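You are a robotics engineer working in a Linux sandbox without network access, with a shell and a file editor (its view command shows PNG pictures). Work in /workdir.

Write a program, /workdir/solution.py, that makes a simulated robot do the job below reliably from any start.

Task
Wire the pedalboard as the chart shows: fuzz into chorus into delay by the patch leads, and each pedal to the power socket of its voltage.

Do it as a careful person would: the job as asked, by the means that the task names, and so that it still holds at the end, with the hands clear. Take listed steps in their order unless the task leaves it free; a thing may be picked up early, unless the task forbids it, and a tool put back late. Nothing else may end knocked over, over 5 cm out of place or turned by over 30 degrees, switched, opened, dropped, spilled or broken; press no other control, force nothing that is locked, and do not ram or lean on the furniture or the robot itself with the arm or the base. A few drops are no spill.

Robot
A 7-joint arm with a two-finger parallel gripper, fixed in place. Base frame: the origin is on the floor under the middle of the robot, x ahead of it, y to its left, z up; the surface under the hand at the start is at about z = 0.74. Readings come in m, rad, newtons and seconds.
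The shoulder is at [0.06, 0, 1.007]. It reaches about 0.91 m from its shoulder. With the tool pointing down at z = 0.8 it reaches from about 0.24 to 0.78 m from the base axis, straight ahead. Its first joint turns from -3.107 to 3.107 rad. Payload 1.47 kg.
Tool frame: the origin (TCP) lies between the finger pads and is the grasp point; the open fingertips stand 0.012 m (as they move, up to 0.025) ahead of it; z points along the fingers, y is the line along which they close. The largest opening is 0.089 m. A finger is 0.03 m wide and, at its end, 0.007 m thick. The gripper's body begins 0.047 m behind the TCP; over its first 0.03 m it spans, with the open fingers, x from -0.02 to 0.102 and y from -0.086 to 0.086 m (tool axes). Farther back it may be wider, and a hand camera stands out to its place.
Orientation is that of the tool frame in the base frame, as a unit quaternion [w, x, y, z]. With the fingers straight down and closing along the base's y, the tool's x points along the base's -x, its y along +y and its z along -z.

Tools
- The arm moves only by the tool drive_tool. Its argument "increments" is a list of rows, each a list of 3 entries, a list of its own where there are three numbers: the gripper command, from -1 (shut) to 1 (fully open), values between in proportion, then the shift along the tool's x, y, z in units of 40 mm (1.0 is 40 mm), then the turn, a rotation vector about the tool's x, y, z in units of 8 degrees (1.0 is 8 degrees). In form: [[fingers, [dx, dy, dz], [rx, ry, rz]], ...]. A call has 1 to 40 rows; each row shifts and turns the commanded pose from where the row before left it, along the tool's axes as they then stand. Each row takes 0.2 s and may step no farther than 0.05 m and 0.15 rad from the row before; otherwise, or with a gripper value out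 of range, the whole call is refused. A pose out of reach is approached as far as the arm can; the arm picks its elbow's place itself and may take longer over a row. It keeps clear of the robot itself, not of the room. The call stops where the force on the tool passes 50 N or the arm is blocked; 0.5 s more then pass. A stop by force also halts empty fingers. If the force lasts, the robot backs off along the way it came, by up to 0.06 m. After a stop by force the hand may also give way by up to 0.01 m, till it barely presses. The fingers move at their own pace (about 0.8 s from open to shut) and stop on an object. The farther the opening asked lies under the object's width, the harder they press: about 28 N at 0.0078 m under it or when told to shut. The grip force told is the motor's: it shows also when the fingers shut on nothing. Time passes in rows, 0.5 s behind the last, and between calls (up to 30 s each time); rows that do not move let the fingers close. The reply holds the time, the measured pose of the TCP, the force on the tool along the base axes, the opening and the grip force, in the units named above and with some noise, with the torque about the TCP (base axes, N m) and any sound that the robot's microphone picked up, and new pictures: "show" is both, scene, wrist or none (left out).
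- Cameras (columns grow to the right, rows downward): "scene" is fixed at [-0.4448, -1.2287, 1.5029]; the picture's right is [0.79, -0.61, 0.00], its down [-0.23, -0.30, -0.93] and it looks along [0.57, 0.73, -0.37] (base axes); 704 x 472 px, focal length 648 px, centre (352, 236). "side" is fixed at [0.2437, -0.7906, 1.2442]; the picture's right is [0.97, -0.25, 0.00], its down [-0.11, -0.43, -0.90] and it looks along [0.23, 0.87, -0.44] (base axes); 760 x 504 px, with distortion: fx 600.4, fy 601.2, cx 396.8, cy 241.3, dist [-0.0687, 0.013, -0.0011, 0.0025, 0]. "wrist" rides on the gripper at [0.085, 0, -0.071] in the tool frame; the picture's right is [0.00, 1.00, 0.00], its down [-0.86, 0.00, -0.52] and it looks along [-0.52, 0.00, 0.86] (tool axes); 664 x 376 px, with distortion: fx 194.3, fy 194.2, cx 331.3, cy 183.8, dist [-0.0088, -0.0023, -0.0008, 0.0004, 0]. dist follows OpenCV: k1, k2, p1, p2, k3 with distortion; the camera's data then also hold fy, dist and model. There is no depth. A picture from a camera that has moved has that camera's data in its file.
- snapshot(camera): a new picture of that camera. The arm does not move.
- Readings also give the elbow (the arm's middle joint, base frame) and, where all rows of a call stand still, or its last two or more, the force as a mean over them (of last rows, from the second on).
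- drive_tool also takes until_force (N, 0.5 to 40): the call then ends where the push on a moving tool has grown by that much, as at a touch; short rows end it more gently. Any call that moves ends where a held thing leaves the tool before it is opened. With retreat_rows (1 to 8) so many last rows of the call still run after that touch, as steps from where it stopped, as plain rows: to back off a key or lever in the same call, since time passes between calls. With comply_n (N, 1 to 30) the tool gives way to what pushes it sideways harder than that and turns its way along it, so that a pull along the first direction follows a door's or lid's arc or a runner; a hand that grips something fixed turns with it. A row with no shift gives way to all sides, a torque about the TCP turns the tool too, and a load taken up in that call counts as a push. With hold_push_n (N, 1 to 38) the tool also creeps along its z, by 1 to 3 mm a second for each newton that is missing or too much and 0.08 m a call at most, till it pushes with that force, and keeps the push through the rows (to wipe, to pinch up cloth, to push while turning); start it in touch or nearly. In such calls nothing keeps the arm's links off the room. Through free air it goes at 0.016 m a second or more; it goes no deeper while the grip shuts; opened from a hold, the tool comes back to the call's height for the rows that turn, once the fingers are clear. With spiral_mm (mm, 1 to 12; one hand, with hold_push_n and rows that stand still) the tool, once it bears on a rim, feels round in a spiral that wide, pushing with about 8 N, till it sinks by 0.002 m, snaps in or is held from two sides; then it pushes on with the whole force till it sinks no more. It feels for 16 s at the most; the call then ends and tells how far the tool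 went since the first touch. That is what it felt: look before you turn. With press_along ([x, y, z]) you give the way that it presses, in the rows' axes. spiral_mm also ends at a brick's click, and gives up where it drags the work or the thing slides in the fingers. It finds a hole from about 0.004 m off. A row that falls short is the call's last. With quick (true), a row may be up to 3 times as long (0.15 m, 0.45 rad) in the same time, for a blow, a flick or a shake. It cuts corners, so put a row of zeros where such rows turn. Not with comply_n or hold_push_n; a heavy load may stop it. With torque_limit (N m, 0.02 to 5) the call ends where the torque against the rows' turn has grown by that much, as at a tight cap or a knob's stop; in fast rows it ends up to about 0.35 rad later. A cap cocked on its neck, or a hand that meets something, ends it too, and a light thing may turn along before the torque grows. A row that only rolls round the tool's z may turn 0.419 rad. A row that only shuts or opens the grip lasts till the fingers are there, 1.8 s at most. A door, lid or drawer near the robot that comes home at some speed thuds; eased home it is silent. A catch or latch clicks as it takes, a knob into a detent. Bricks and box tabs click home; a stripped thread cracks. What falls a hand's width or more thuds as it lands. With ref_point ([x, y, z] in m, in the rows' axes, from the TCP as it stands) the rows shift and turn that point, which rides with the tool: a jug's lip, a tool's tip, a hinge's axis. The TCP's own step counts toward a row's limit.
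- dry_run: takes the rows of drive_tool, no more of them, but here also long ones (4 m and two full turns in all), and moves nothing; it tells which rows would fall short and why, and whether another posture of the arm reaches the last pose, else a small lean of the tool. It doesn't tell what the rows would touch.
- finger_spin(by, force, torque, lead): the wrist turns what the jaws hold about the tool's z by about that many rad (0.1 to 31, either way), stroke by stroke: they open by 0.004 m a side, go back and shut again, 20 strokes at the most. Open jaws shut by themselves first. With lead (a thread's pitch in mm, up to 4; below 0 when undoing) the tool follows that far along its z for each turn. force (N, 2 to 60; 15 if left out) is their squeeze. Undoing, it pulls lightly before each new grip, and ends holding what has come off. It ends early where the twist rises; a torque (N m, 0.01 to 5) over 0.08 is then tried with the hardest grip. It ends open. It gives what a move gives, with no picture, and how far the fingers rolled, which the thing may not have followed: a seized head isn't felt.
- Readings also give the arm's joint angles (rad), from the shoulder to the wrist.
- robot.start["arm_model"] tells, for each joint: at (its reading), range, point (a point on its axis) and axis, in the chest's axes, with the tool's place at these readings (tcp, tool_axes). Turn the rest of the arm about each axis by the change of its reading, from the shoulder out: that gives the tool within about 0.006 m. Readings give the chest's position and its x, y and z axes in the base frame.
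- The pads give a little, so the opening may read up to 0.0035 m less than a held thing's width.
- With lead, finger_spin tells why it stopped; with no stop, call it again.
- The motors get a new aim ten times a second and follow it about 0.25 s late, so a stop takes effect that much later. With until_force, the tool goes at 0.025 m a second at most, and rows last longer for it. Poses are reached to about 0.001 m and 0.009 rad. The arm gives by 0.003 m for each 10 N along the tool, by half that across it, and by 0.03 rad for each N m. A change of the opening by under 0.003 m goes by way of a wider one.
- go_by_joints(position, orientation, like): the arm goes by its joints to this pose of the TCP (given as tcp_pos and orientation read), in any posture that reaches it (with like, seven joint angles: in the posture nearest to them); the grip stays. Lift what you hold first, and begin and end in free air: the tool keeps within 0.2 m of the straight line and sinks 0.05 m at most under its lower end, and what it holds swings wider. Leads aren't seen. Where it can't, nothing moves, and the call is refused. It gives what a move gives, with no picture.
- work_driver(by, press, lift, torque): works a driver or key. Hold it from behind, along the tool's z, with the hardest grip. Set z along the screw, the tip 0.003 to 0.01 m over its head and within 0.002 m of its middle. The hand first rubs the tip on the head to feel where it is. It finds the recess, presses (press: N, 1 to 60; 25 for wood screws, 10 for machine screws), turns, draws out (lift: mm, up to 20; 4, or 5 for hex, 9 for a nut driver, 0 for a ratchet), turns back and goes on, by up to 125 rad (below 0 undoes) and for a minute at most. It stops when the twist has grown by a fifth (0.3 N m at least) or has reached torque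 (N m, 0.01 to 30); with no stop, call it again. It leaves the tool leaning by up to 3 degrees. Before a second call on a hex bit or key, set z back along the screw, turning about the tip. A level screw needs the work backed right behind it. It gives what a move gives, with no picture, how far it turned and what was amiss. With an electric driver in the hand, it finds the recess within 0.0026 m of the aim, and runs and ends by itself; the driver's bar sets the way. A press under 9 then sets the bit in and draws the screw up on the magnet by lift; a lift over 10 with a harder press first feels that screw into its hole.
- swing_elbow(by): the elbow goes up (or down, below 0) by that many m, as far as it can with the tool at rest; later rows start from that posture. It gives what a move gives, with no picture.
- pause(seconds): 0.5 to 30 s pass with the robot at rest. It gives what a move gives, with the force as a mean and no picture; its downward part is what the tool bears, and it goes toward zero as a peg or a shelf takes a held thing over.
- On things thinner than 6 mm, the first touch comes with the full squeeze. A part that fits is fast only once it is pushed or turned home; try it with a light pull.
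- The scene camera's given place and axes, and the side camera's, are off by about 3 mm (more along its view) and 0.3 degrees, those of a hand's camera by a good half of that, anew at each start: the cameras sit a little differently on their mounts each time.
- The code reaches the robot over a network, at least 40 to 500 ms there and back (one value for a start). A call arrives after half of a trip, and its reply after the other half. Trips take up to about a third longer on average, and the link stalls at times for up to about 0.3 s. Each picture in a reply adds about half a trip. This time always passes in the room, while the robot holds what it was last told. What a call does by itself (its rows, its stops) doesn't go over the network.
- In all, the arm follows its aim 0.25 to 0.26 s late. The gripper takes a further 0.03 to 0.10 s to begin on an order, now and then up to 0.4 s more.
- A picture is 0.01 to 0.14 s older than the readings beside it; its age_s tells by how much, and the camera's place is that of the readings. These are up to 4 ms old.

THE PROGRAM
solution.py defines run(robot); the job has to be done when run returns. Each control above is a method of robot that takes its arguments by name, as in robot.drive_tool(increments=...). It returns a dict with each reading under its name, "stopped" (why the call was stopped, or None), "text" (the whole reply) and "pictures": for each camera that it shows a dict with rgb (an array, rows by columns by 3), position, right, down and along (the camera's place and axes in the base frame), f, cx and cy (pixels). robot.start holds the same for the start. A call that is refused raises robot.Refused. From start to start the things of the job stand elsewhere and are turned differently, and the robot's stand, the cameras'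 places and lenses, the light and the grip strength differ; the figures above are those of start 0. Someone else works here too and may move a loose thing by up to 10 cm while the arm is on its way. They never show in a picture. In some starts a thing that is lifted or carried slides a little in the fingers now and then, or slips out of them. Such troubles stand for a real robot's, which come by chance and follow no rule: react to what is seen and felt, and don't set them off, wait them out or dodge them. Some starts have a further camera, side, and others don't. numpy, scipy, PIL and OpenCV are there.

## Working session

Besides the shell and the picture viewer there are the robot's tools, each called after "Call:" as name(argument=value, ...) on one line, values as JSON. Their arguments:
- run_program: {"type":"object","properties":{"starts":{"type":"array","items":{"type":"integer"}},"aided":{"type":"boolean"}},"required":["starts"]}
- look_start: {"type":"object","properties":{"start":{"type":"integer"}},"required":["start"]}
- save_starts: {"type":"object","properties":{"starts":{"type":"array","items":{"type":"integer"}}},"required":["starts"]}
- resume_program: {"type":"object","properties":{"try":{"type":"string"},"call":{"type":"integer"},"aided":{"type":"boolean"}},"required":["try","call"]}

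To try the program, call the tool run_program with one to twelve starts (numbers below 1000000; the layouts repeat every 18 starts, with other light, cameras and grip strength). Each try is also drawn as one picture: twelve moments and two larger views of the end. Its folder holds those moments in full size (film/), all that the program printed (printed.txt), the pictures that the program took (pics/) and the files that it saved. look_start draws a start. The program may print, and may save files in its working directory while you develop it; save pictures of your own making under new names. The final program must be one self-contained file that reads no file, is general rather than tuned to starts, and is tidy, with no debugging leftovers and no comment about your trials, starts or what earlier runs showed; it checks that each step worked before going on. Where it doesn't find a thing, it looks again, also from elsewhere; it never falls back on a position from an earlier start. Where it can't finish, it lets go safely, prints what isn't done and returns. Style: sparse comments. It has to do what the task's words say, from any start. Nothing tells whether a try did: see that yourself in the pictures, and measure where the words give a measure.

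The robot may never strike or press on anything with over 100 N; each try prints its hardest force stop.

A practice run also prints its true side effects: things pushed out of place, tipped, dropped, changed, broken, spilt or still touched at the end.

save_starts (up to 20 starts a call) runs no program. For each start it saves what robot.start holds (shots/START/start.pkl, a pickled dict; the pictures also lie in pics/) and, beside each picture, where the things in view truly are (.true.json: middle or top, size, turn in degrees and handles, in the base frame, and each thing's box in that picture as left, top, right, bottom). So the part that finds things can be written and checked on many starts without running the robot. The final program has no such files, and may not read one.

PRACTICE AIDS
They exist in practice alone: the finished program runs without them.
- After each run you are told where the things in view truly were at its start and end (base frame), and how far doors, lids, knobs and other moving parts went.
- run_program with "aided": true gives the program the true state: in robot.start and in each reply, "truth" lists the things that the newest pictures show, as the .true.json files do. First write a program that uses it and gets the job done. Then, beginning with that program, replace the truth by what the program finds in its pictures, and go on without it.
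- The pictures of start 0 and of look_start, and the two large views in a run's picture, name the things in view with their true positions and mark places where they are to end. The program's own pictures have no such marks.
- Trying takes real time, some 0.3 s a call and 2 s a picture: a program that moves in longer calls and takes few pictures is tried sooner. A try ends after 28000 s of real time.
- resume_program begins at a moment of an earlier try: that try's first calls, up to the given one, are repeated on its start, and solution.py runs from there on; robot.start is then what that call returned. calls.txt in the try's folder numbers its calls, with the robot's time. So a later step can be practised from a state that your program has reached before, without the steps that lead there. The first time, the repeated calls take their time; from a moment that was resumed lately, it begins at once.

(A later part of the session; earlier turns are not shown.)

```bash
cd /workdir; ls; cat build.sh; cat src/a_base.py src/b_board.py
```

```text
__pycache__
an1.py
ba0.py
build.sh
cam0.py
core.py
dev1.py
dev2.py
lib0.py
mont.py
pics
runs
shots
solution.py
src
start0
t_kin.py
t_spot.py
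tmp
truthtab.py
#!/bin/bash
# dev build: parts + debugging hooks
cd /workdir; ( cat src/a_base.py; echo "DEBUG = {}"; echo; echo; cat src/[b-y]_*.py ) > core.py
"""Wires the pedalboard: two patch leads and three power leads, guided by the hand camera."""
import cv2
import numpy as np
from scipy import ndimage
from scipy.optimize import least_squares
from scipy.spatial.transform import Rotation

UP = np.array([0.0, 0.0, 1.0])
BENCH = 0.74

# Board axes: x into the sockets, y to the left, origin on the bench under the middle of the socket row.
SOCKETS = {
    'fuzz IN': 0.2375, 'fuzz 9V': 0.2025, 'fuzz OUT': 0.1675,
    'power 9V': 0.1055, 'power 18V': 0.0655, 'power 12V': 0.0255,
    'chorus IN': -0.0375, 'chorus 12V': -0.0725, 'chorus OUT': -0.1075,
    'delay IN': -0.1675, 'delay 18V': -0.2025, 'delay OUT': -0.2375,
}
SOCKET_HEIGHT = 0.038
PEDAL_HEIGHT = 0.066
PEDAL_DEPTH = 0.118
PEDAL_HUES = {0.2025: 13, -0.0725: 197, -0.2025: 122}

FINGER_REACH = 0.025
FULL_OPENING = 0.089
MAST = np.array([-0.13, 0.165])


class Setback(Exception):
    """A step did not work out."""


def unit(heading):
    return np.array([np.cos(heading), np.sin(heading), 0.0])


def wrap(angle):
    return (angle + np.pi) % (2 * np.pi) - np.pi


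def spin(rotvec):
    return cv2.Rodrigues(np.asarray(rotvec, float))[0]


def rotvec(matrix):
    return Rotation.from_matrix(matrix).as_rotvec()


def attitude(heading, pitch=0.0):
    """Tool axes: fingers down, the camera facing along heading, the fingertips swung ahead by pitch."""
    return spin(heading * UP) @ spin([0, -pitch, 0]) @ np.diag([-1.0, 1.0, -1.0])


class View:
    """One picture with its camera; mount is a correction (shift, turn) in the camera's axes."""

    def __init__(self, picture, mount=np.zeros(6)):
        self.picture = picture
        self.rgb = np.ascontiguousarray(picture['rgb'][..., :3])
        u, _, vt = np.linalg.svd(np.array([picture['right'], picture['down'], picture['along']], float))
        self.axes = spin(mount[3:]) @ u @ vt
        self.origin = np.array(picture['position'], float) - mount[:3] @ self.axes
        self.focal = np.array([picture['f'], picture.get('fy', picture['f'])], float)
        self.centre = np.array([picture['cx'], picture['cy']], float)
        self.dist = np.array(picture.get('dist', np.zeros(5)), float)

    def project(self, points):
        q = (np.asarray(points) - self.origin) @ self.axes.T
        depth = np.maximum(q[..., 2], 1e-6)
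        x, y = np.clip(q[..., 0] / depth, -2.2, 2.2), np.clip(q[..., 1] / depth, -2.2, 2.2)
        k1, k2, p1, p2, k3 = self.dist
        r2 = x * x + y * y
        gain = 1 + r2 * (k1 + r2 * (k2 + r2 * k3))
        u = x * gain + 2 * p1 * x * y + p2 * (r2 + 2 * x * x)
        v = y * gain + p1 * (r2 + 2 * y * y) + 2 * p2 * x * y
        return np.where(q[..., 2:] > 0.01, np.stack([u, v], -1) * self.focal + self.centre, -99.0)

    def sample(self, image, points, blank=0.0, order=cv2.INTER_LINEAR):
        uv = self.project(points).astype(np.float32)
        flat = uv.reshape(-1, uv.shape[-2], 2)
        out = cv2.remap(image, flat, None, order, borderMode=cv2.BORDER_CONSTANT, borderValue=[blank] * 4)
        return out.reshape(uv.shape[:-1] + image.shape[2:])


class Board:
    def __init__(self, x, y, heading, bench=BENCH):
        self.origin = np.array([x, y, bench])
        self.heading = heading
        self.axes = spin(heading * UP)

    def point(self, local):
        return np.asarray(local, float) @ self.axes.T + self.origin

    def local(self, point):
        return (np.asarray(point) - self.origin) @ self.axes

    def socket(self, name):
        return self.point([0, SOCKETS[name], SOCKET_HEIGHT])

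    def moved(self, ahead, left, turn, up=0.0):
        x, y, z = self.point([ahead, left, up])
        return Board(x, y, self.heading + turn, z)


def grid(*axes):
    return np.stack(np.meshgrid(*axes, indexing='ij'), -1)


def spot_board(views):
    """Rough pose of the board from the three coloured pedals, or None."""
    cell = 0.005
    ticks = np.arange(-1.1, 1.1, cell)
    plane = grid(ticks, ticks, [BENCH + PEDAL_HEIGHT - 0.005])[:, :, 0]
    cover = {side: 0 for side in PEDAL_HUES}
    for view in views:
        hue, sat, val = cv2.split(cv2.cvtColor(view.rgb.astype(np.float32) / 255, cv2.COLOR_RGB2HSV))
        for side, own in PEDAL_HUES.items():
            off = np.abs((hue - own + 180) % 360 - 180)
            warm = own < 60
            mask = (off < (9 if warm else 22)) & (sat > (0.7 if warm else 0.42)) & (val > 0.08)
            flat = view.sample(mask.astype(np.float32), plane)
            patch = cv2.GaussianBlur(flat, (0, 0), 0.03 / cell) - 0.5 * cv2.GaussianBlur(flat, (0, 0), 0.09 / cell)
            cover[side] = cover[side] + np.maximum(patch, 0) / len(views)
    best = (0.0, None)
    for heading in np.radians(np.arange(-180, 180, 2)):
        score = 1.0
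        for side, image in cover.items():
            dx, dy, _ = (unit(heading) * PEDAL_DEPTH / 4 + unit(heading + np.pi / 2) * side) / cell
            score = score * cv2.warpAffine(image, np.float32([[1, 0, -dy], [0, 1, -dx]]), image.shape)
        score *= plane[..., :2] @ unit(heading)[:2] > 0.3
        i, j = np.unravel_index(score.argmax(), score.shape)
        if score[i, j] > best[0]:
            best = (score[i, j], Board(ticks[i], ticks[j], heading))
    DEBUG['spot'] = best[0] ** (1 / 3)
    return best[1] if best[0] ** (1 / 3) > 0.15 else None


class RingMap:
    """How ring-like the plane of the socket faces looks around each point, in one view."""
    CELL = 0.0005
    RADIUS = 0.0068

    def __init__(self, view, board, span):
        self.view, self.board = view, board
        self.ys = np.arange(-0.245 - span - self.RADIUS, 0.245 + span + self.RADIUS, self.CELL)
        self.zs = SOCKET_HEIGHT + np.arange(-span - self.RADIUS, span + self.RADIUS, self.CELL)
        points = board.point(grid([0.0], self.ys, self.zs)[0])
        image = np.log(np.maximum(view.sample(view.rgb.astype(np.float32), points, order=cv2.INTER_CUBIC), 0) + 8)
        reach = int(self.RADIUS / self.CELL)
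        radius = np.hypot(*np.mgrid[-reach:reach + 1, -reach:reach + 1])
        disc = (radius <= reach).astype(np.float32)
        level = cv2.filter2D(image, -1, disc) ** 2 / disc.sum()
        total = cv2.filter2D(image * image, -1, disc) - level
        radial = -level
        for inner in np.arange(0, reach, 1.5):
            ring = disc * ((radius >= inner) & (radius < inner + 1.5))
            radial += cv2.filter2D(image, -1, ring) ** 2 / ring.sum()
        inside = cv2.erode(view.sample(np.ones(view.rgb.shape[:2], np.float32), points), disc.astype(np.uint8))
        self.score = radial.sum(-1) / (total.sum(-1) + 0.004 * disc.sum()) * (inside > 0.99)

    def index(self, points):
        eye, local = self.board.local(self.view.origin), self.board.local(points)
        hit = eye + (local - eye) * (eye[0] / (eye[0] - local[..., :1]))
        return np.stack([hit[..., 1] - self.ys[0], hit[..., 2] - self.zs[0]]) / self.CELL

    def peak(self, point, reach):
        """Pixel of the ring's centre near a point, or None."""
        i, j = np.round(self.index(point)).astype(int)
        n = int(reach / self.CELL) + 1
        if min(i, j) < n or i + n >= len(self.ys) or j + n >= len(self.zs):
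            return None
        window = self.score[i - n:i + n + 1, j - n:j + n + 1]
        a, b = np.unravel_index(window.argmax(), window.shape)
        if window[a, b] < 0.55 or min(a, b) == 0 or max(a, b) == 2 * n:
            return None
        fine = [0.5 * (lo - hi) / min(lo - 2 * mid + hi, -1e-6)
                for lo, mid, hi in (window[a - 1:a + 2, b], window[a, b - 1:b + 2])]
        local = [0, self.ys[i - n + a] + fine[0] * self.CELL, self.zs[j - n + b] + fine[1] * self.CELL]
        return self.view.project(self.board.point(local))


def match_sockets(views, board, span=0.03):
    """Slides and turns the socket row to where the views show its rings."""
    maps = [RingMap(view, board, span + 0.02) for view in views]
    shifts = np.arange(-span, span, 0.0015)
    poses = grid(shifts, shifts, np.radians(np.arange(-7, 7, 0.4))).reshape(-1, 3)
    along = np.array(list(SOCKETS.values()))
    local = np.stack([poses[:, :1] - along * np.sin(poses[:, 2:]), poses[:, 1:2] + along * np.cos(poses[:, 2:]),
                      np.full((len(poses), len(along)), SOCKET_HEIGHT)], -1)
    points = board.point(local)
    votes = sum(ndimage.map_coordinates(ndimage.maximum_filter(m.score, 5) ** 3, m.index(points), order=1) for m in maps)
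    return board.moved(*poses[votes.sum(1).argmax()])


def sight_sockets(view, board, reach):
    rings = RingMap(view, board, reach + 0.002)
    found = {name: rings.peak(board.socket(name), reach) for name in SOCKETS}
    return {name: pixel for name, pixel in found.items() if pixel is not None}


def fit_board(views, sightings, board, mount=None, slack=0.02):
    """Best board pose for the sighted sockets; with no mount given, the camera's mount is fitted too."""
    def unpack(x):
        return board.moved(*x[:3], x[3] * (mount is None)), (x[4:] if mount is None else mount)

    def misses(x):
        trial, offset = unpack(x)
        return np.concatenate([View(view.picture, offset).project([trial.socket(name) for name in seen]) - list(seen.values())
                               for view, seen in zip(views, sightings) if seen])

    spread = np.array([slack, slack, slack * 2, 0.001] + [0.002] * 3 + [0.003] * 3)
    fit = least_squares(lambda x: np.r_[misses(x).ravel(), 0.15 * x / spread], np.zeros(10),
                        loss='cauchy', f_scale=0.4, x_scale=1e-3)
    return *unpack(fit.x), np.linalg.norm(misses(fit.x), axis=1)
```

```bash
cd /workdir; cat src/d_hand.py; cat dev1.py; cat dev2.py
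```

```text
class Arm:
    """Kinematics, used to choose a posture in which the wrist has room to turn."""

    def __init__(self, start):
        model, chest = start['arm_model'], np.array(start['chest position'])
        self.zero, self.limits = np.array(model['at']), np.array(model['range'])
        self.points, self.axes = np.array(model['point']) + chest, np.array(model['axis'])
        self.tcp, self.tool = np.array(model['tcp']) + chest, np.array(model['tool_axes']).T

    def forward(self, joints):
        turn, shift, places = np.eye(3), np.zeros(3), []
        for point, axis, angle in zip(self.points, self.axes, joints - self.zero):
            places.append(turn @ point + shift)
            turn = turn @ spin(axis * angle)
            shift = places[-1] - turn @ point
        return turn @ self.tcp + shift, turn @ self.tool, places

    def swivel(self, joints):
        """How far the elbow is swung to the left of straight up."""
        places = self.forward(joints)[2]
        reach, elbow = places[5] - places[1], places[3] - places[1]
        left = np.cross(UP, reach)
        return np.arctan2(elbow @ left, elbow @ np.cross(reach, left) / np.linalg.norm(reach))

    def solve(self, position, axes, swivel, side):
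        """Joints for a pose, the last one unwound from its stop on that side; None if there are none."""
        def miss(joints):
            tcp, tool, _ = self.forward(joints)
            return np.r_[tcp - position, 0.2 * rotvec(axes.T @ tool), 0.1 * (self.swivel(joints) - swivel)]

        bearing = np.arctan2(position[1], position[0] - self.points[1][0])
        lean = np.sign(swivel)
        twist = wrap(np.arctan2(-axes[1, 0], -axes[0, 0]) - bearing)
        seed = [bearing + 0.8 * lean, 0.8, -1.1 * lean, 1.8, 0.6 * lean, 1.1, side * np.pi - 0.5 * lean - twist]
        fit = least_squares(miss, seed, method='lm', xtol=1e-4, max_nfev=300)
        elbow, shoulder = self.forward(fit.x)[2][3][:2], self.points[1][:2]
        upper_arm = shoulder + np.linspace(0, 1, 6)[:, None] * (elbow - shoulder)
        clear = np.linalg.norm(upper_arm - MAST, axis=1).min() > 0.145
        free = np.all((fit.x > self.limits[:, 0] + 0.08) & (fit.x < self.limits[:, 1] - 0.08))
        return fit.x if fit.cost < 1e-6 and clear and free else None

    def postures(self, poses):
        """Every (swivel, side) that serves all the poses, the plainest first."""
        for swivel in np.radians([30, 45, 60, 75, 88]):
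            for side in (-1, 1):
                if all(self.solve(*pose, side * swivel, side) is not None for pose in poses):
                    yield side * swivel, side


class Hand:
    def __init__(self, robot):
        self.robot, self.reading = robot, robot.start
        self.arm = Arm(robot.start)
        self.command = float(np.clip(2 * robot.start['opening'] / FULL_OPENING - 1, -1, 1))
        self.mount = np.zeros(6)

    @property
    def position(self):
        return np.array(self.reading['tcp_pos'], float)

    @property
    def axes(self):
        w, x, y, z = self.reading['orientation']
        return Rotation.from_quat([x, y, z, w]).as_matrix()

    @property
    def force(self):
        return np.array(self.reading.get('mean force', self.reading['wrist_force']), float)

    def rows(self, poses, pace):
        rows, here, facing = [], self.position, self.axes
        for position, axes in poses:
            shift, turn = position - here, rotvec(facing.T @ axes)
            n = int(max(np.linalg.norm(shift) / pace, np.linalg.norm(turn) / min(0.13, max(5 * pace, 0.02)))) + 1
            for i in range(n):
                step = (facing @ spin(turn * i / n)).T @ shift / n
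                rows.append([self.command, (step / 0.04).tolist(), (turn / n / np.radians(8)).tolist()])
            here, facing = position, axes
        return rows

    def drive(self, rows, **options):
        for first in range(0, len(rows), 40):
            self.reading = self.robot.drive_tool(increments=rows[first:first + 40], **options)
            if self.reading['stopped']:
                return False
        return True

    def rest(self, count):
        return [[self.command, [0, 0, 0], [0, 0, 0]]] * count

    def travel(self, *poses, pace=0.04, **options):
        """Straight lines through the poses; tells whether the hand got there unhindered."""
        return self.drive(self.rows(poses, pace), **options)

    def settle(self, position, axes, within=0.0005, tries=4):
        for attempt in range(tries):
            if np.linalg.norm(self.position - position) < within and np.linalg.norm(rotvec(self.axes.T @ axes)) < 0.006:
                break
            self.drive(self.rows([(position, axes)], 0.02) + self.rest(1))

    def fingers(self, opening):
        self.command = 2 * opening / FULL_OPENING - 1
        self.drive(self.rest(1))

    def look(self):
        self.drive(self.rest(1), show='wrist')
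        return View(self.reading['pictures']['wrist'], self.mount)

    def prepare(self, poses, safe):
        """Takes up a posture that serves all the poses, changing it at the safe pose if need be."""
        joints = np.array(self.reading['joint angles'])
        now = self.arm.swivel(joints)
        for side in (-1, 1):
            same = self.arm.solve(self.position, self.axes, now, side)
            if same is not None and np.abs(same - joints).max() < 0.3:
                if all(self.arm.solve(*pose, now, side) is not None for pose in poses):
                    return True
        for swivel, side in self.arm.postures(poses):
            position, axes = safe(side)
            like = self.arm.solve(position, axes, swivel, side)
            if like is None:
                continue
            self.travel((np.r_[self.position[:2], max(self.position[2], position[2] - 0.04)], self.axes))
            try:
                self.reading = self.robot.go_by_joints(
                    position=position.tolist(), like=like.tolist(),
                    orientation=Rotation.from_matrix(axes).as_quat()[[3, 0, 1, 2]].tolist())
                return True
            except self.robot.Refused as e:
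                print('refused', e)
                continue
        return False


import pickle, time
from core import *
KINDS={'patch':dict(r=0.007,front=0.006,pin=0.030),'power':dict(r=0.006,front=0.0135,pin=0.0095)}
LINKS=[('yellow','patch','fuzz OUT','chorus IN'),('red','patch','chorus OUT','delay IN'),('black','power','fuzz 9V','power 9V'),
       ('white','power','power 12V','chorus 12V'),('blue','power','power 18V','delay 18V')]
class Rec:
    def __init__(s,robot): s.r=robot; s.start=robot.start; s.Refused=robot.Refused; s.log=[('start',robot.start)]; s.tag=''
    def __getattr__(s,n):
        def f(**k):
            out=getattr(s.r,n)(**k)
            if n!='dry_run': s.log.append((s.tag,out))
            return out
        return f
def axis_of(t):
    y=np.radians(t['yaw']+90); ti=np.radians(t['tilt'])
    return np.array([np.cos(y)*np.sin(ti),np.sin(y)*np.sin(ti),np.cos(ti)])
class Job:
    def __init__(s,robot):
        s.robot=robot; s.hand=Hand(robot)
    def pose(s,x,y,z,turn=0,pitch=0): return s.board.point([x,y,z]),attitude(s.board.heading+turn,pitch)
    def safe(s,side): return s.pose(-0.16,0,0.24,side*0.3)
    def survey(s):
        h=s.hand; s.robot.tag='survey'
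        s.board=spot_board([View(p) for p in s.robot.start['pictures'].values()])
        stations=[s.pose(-0.09,0.15,0.11,0,0.3),s.pose(-0.09,-0.1,0.11,-0.1,0.3),s.pose(-0.05,-0.17,0.07,-0.1),s.pose(-0.06,-0.05,0.07,-0.7),s.pose(-0.08,0.05,0.1,-0.6,0.4),s.pose(-0.06,0.05,0.07,0.25),s.pose(-0.05,0.2,0.07,0)]
        print('prepare',h.prepare(stations,s.safe))
        h.travel(s.pose(-0.13,0,0.18,-0.1)); v=h.look(); b=spot_board([v]); print('rough',s.board.origin,s.board.heading,b.origin,b.heading); s.board=b
        views=[]
        for x,y,z,t,p in [(-0.11,0.15,0.11,0,0.3),(-0.11,-0.1,0.11,-0.1,0.3)]:
            h.travel(s.pose(x,y,z,t,p)); views.append(h.look())
        s.board=match_sockets(views,s.board); print('match',s.board.origin,s.board.heading)
        for x,y,z,t,p in [(-0.05,-0.17,0.07,-0.1,0),(-0.06,-0.05,0.07,-0.7,0),(-0.08,0.05,0.1,-0.6,0.4),(-0.06,0.05,0.07,0.25,0),(-0.05,0.2,0.07,0,0)]:
            h.travel(s.pose(x,y,z,t,p)); views.append(h.look()); print('   J',h.reading['joint angles'])
        for reach in (0.005,0.002):
            seen=[sight_sockets(View(v.picture,h.mount),s.board,reach) for v in views]
            s.board,h.mount,miss=fit_board(views,seen,s.board)
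            print('fit',s.board.origin.round(4),round(np.degrees(s.board.heading),2),(h.mount*1000).round(2),[len(x) for x in seen],np.percentile(miss,[50,90]).round(2))
    def plugs(s,colour):
        return [t for t in s.hand.reading.get('truth',[]) if t['name'].startswith(colour) and 'plug' in t['name']]
    def overview(s):
        h=s.hand; s.robot.tag='overview'
        h.travel((np.r_[h.position[:2],max(0.86,h.position[2])],h.axes))
        side=np.sign(h.reading['joint angles'][6])
        for y in ((0.12,-0.12) if s.board.local(h.position)[1]>0 else (-0.12,0.12)):
            h.travel(s.pose(-0.04,y,0.17,0.1*side)); h.look()
            yield
    def held(s,colour,tag):
        h=s.hand; s.robot.tag=tag; h.look()
        c=sorted(s.plugs(colour),key=lambda t:np.linalg.norm(t['centre']-h.position))
        if not c: print('   ',tag,'not in truth',h.reading['opening']); return None
        t=c[0]; loc=h.axes.T@(t['centre']-h.position); ax=h.axes.T@axis_of(t)
        print('   ',tag,'in hand mm',(loc*1000).round(1),'axis',ax.round(2),'open',h.reading['opening'],h.reading['grip_force'],'F',h.force)
        return (loc,ax) if np.linalg.norm(loc)<0.05 and h.reading['opening']>0.008 else None
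    def end(s,colour,kind,name,left):
        h=s.hand; K=KINDS[kind]; found={}
        for _ in s.overview():
            for t in s.plugs(colour): found[tuple(np.round(t['centre'],2))]=t
        free=[t for t in found.values() if not (t['centre'][2]>0.77 and s.board.local(t['centre'])[0]>-0.02)]
        print(name,colour,[(s.board.local(t['centre']).round(3).tolist(),round(np.degrees(wrap(np.radians(t['yaw']+90)-s.board.heading))),t['tilt']) for t in free])
        if not free: raise Setback('no plug')
        t=max(free,key=lambda t:s.board.local(t['centre'])[1]*(1 if left else -1))
        n=unit(s.board.heading)
        for attempt in range(3):
            hd=np.radians(t['yaw']+90); c=np.array(t['centre']); g=c+unit(hd)*(K['front']-0.018); g[2]=max(c[2]+0.0205,0.7665)
            if not h.prepare([(g,attitude(hd)),(s.board.socket(name)-0.018*n+0.02*UP,attitude(s.board.heading))],s.safe): raise Setback('posture')
            s.robot.tag='hover'; h.command=2*(2*K['r']+0.016)/FULL_OPENING-1
            h.travel((g+0.07*UP+0.035*unit(hd),attitude(hd))); h.look()
            h.travel((g+0.045*UP,attitude(hd))); h.look()
            t2=min(s.plugs(colour) or [t],key=lambda q:np.linalg.norm(q['centre']-c))
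            if np.linalg.norm(t2['centre']-c)<0.003: break
            print('   MOVED',t['centre'],t2['centre']); t=t2
        h.settle(g+0.045*UP,attitude(hd),0.001)
        s.robot.tag='down'
        ok=h.travel((g+0.006*UP,attitude(hd)),pace=0.005,until_force=5); 
        if ok: ok=h.travel((g,attitude(hd)),pace=0.002,until_force=5)
        print('    down',ok,((h.position-g)*1000).round(1),'J',h.reading['joint angles']); h.look()
        h.fingers(0); s.held(colour,'shut')
        h.travel((h.position+0.055*UP,h.axes),pace=0.015)
        if not s.held(colour,'lift'): raise Setback('lost')
        R=attitude(s.board.heading); S=s.board.socket(name)
        front=S-n*(0.018+K['pin']+0.012)+0.02*UP
        h.travel((front+0.025*UP-0.02*n,R),(front+0.02*UP,R),(front,R),pace=0.015)
        got=s.held(colour,'front')
        if not got: raise Setback('lost')
        loc,ax=got
        R=attitude(s.board.heading,np.arcsin(ax[2])*(abs(ax[2])>0.03))
        tip=loc+ax*(K['front']+K['pin']); tip[1]=0
        h.settle(S-n*0.008-R@tip,R); h.settle(S-n*0.003-R@tip,R,0.0004)
        print('    aim err',(s.board.axes.T@(h.position+h.axes@tip-S)*1000).round(1)); s.held(colour,'aim')
        s.robot.tag='push'; t0=h.reading['time']
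        h.drive(h.rest(10),hold_push_n=16,spiral_mm=5,press_along=(h.axes.T@n).tolist())
        print('    push',(s.board.axes.T@(h.position+h.axes@tip-S)*1000).round(1),h.force,'%.1fs'%(h.reading['time']-t0),[l for l in h.reading['text'].split('\n') if l.split(':')[0] not in h.reading or 'stopped' in l], [k for k in h.reading if k not in s.robot.start])
        s.held(colour,'pushed')
        h.fingers(2*K['r']+0.010); h.look()
        p=h.position
        h.travel((p-0.008*n,h.axes),pace=0.004); print('    back',(s.board.axes.T@(h.position-p)*1000).round(1))
        h.travel((h.position+0.05*UP-0.005*n,R),pace=0.015); s.robot.tag='after'; h.look()
        t=min(s.plugs(colour) or [t],key=lambda q:np.linalg.norm(q['centre']-S))
        print('    seated',((s.board.local(t['centre']+axis_of(t)*K['front'])-s.board.local(S))*1000).round(1),t['tilt'])
def run(robot):
    robot=Rec(robot); j=Job(robot)
    try:
        j.survey()
        for colour,kind,a,b in LINKS:
            for name,left in ((a,True),(b,False)):
                for attempt in range(3):
                    try: j.end(colour,kind,name,left); break
                    except Setback as e:
                        print('   SETBACK',e); j.hand.fingers(0.03)
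        for _ in j.overview(): pass
    finally:
        pickle.dump(dict(log=robot.log,board=(*j.board.origin,j.board.heading),mount=j.hand.mount),open('log.pkl','wb'))
from dev1 import *
import dev1
rng=np.random.default_rng(1)
class Job2(Job):
    seated=[]
    def end(s,colour,kind,name,left):
        h=s.hand; K=KINDS[kind]; n=unit(s.board.heading)
        s.robot.tag='over'; side=np.sign(h.reading['joint angles'][6])
        y0=s.last.get(colour,{'yellow':0.09,'red':-0.11,'black':0.22,'white':0,'blue':-0.22}[colour])
        found={}
        ys=[y0-0.06,y0+0.06]; ys.sort(key=lambda y:abs(y-s.board.local(h.position)[1]))
        for y in ys:
            h.drive(h.rows([(np.r_[h.position[:2],max(0.86,h.position[2])],h.axes),s.pose(-0.07,y,0.13,0.1*side)],0.04)+h.rest(2),show='wrist')
            for t in s.plugs(colour): found[tuple(np.round(t['centre'],2))]=t
        free=[t for t in found.values() if not (t['centre'][2]>0.77 and s.board.local(t['centre'])[0]>-0.02)]
        print(name,colour,[(s.board.local(t['centre']).round(3).tolist(),round(np.degrees(wrap(np.radians(t['yaw']+90)-s.board.heading))),t['tilt']) for t in free])
        if not free: print('   none'); return
        s.last[colour]=np.mean([s.board.local(t['centre'])[1] for t in free])
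        t=max(free,key=lambda t:s.board.local(t['centre'])[1]*(1 if left else -1))
        for attempt in range(3):
            hd=np.radians(t['yaw']+90); c=np.array(t['centre']); g=c+unit(hd)*(K['front']-0.018-rng.uniform(0,0.003)); 
            pitch=rng.choice([0,0,0.1,-0.08]); g[2]=max(c[2]+0.02,0.7665+abs(pitch)*0.015)+rng.choice([0,0,0.002]); g-=unit(hd)*0.02*pitch
            loc=s.board.local(g)
            if any(abs(loc[1]-SOCKETS[k])<0.036 for k in s.seated) and loc[0]>-0.085: print('   shadowed, skip'); return
            if not h.prepare([(g,attitude(hd)),(s.board.socket(name)-0.018*n+0.02*UP,attitude(s.board.heading))],s.safe): print('   posture'); return
            s.robot.tag='hover'; h.command=2*(2*K['r']+0.014)/FULL_OPENING-1
            h.drive(h.rows([(g+0.06*UP,attitude(hd,pitch))],0.04)+h.rest(2),show='wrist')
            t2=min(s.plugs(colour) or [t],key=lambda q:np.linalg.norm(q['centre']-c))
            if np.linalg.norm(t2['centre']-c)<0.003: break
            print('   MOVED',t['centre'],t2['centre'],t['yaw'],t2['yaw']); t=t2
        s.robot.tag='down'
        ok=h.travel((g,attitude(hd,pitch)),pace=0.005,until_force=4)
        print('    down',ok,((h.position-g)*1000).round(1),'pitch',pitch)
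        if h.position[2]-g[2]>0.004: raise Setback('blocked')
        h.fingers(0); s.held(colour,'shut')
        if abs(h.reading['opening']-2*K['r'])>0.002 or np.linalg.norm(h.force)>3: raise Setback('grip')
        R=attitude(s.board.heading); S=s.board.socket(name)
        front=S-n*(0.018+K['pin']+0.012)+0.02*UP
        s.robot.tag='carry'
        if not h.travel((h.position+0.055*UP,h.axes),(front+0.022*UP-0.015*n,R),(front,R),pace=0.02): print('   stopped',h.reading['stopped'],h.reading.get('heard'))
        got=s.held(colour,'front')
        if not got: raise Setback('lost')
        loc,ax=got
        R=attitude(s.board.heading,np.arcsin(ax[2])*(abs(ax[2])>0.03))
        tip=loc+ax*(K['front']+K['pin']); tip[1]=0
        s.robot.tag='aim'; h.settle(S-n*0.007-R@tip,R,tries=1); h.settle(S-n*0.003-R@tip,R,0.0005,tries=2)
        print('    aim err',(s.board.axes.T@(h.position+h.axes@tip-S)*1000).round(1)); s.held(colour,'aim')
        s.robot.tag='push'; t0=h.reading['time']
        h.travel((S+n*(K['pin']+0.012)-R@tip,R),pace=0.0015,until_force=15)
        print('    push',(s.board.axes.T@(h.position+h.axes@tip-S)*1000).round(1),h.force,'%.1fs'%(h.reading['time']-t0),h.reading['stopped'],h.reading.get('heard'))
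        s.held(colour,'pushed')
        h.fingers(2*K['r']+0.010)
        p=h.position; s.robot.tag='after'
        h.drive(h.rows([(p-0.008*n,h.axes),(p+0.05*UP-0.012*n,R)],0.02)+h.rest(1),show='wrist')
        t=min(s.plugs(colour) or [t],key=lambda q:np.linalg.norm(q['centre']-S))
        print('    seated',((s.board.local(t['centre']+axis_of(t)*K['front'])-s.board.local(S))*1000).round(1),t['tilt'],h.reading['time'])
        s.seated.append(name)
def run(robot):
    robot=Rec(robot); j=Job2(robot); j.last={}; j.seated=[]
    try:
        j.survey()
        for colour,kind,a,b in LINKS:
            for name,left in ((a,True),(b,False)):
                for attempt in range(2):
                    try: j.end(colour,kind,name,left); break
                    except Setback as e:
                        print('   SETBACK',e); j.hand.fingers(0.03)
        for _ in j.overview(): pass
    finally:
        pickle.dump(dict(log=robot.log,board=(*j.board.origin,j.board.heading),mount=j.hand.mount),open('log.pkl','wb'))
```

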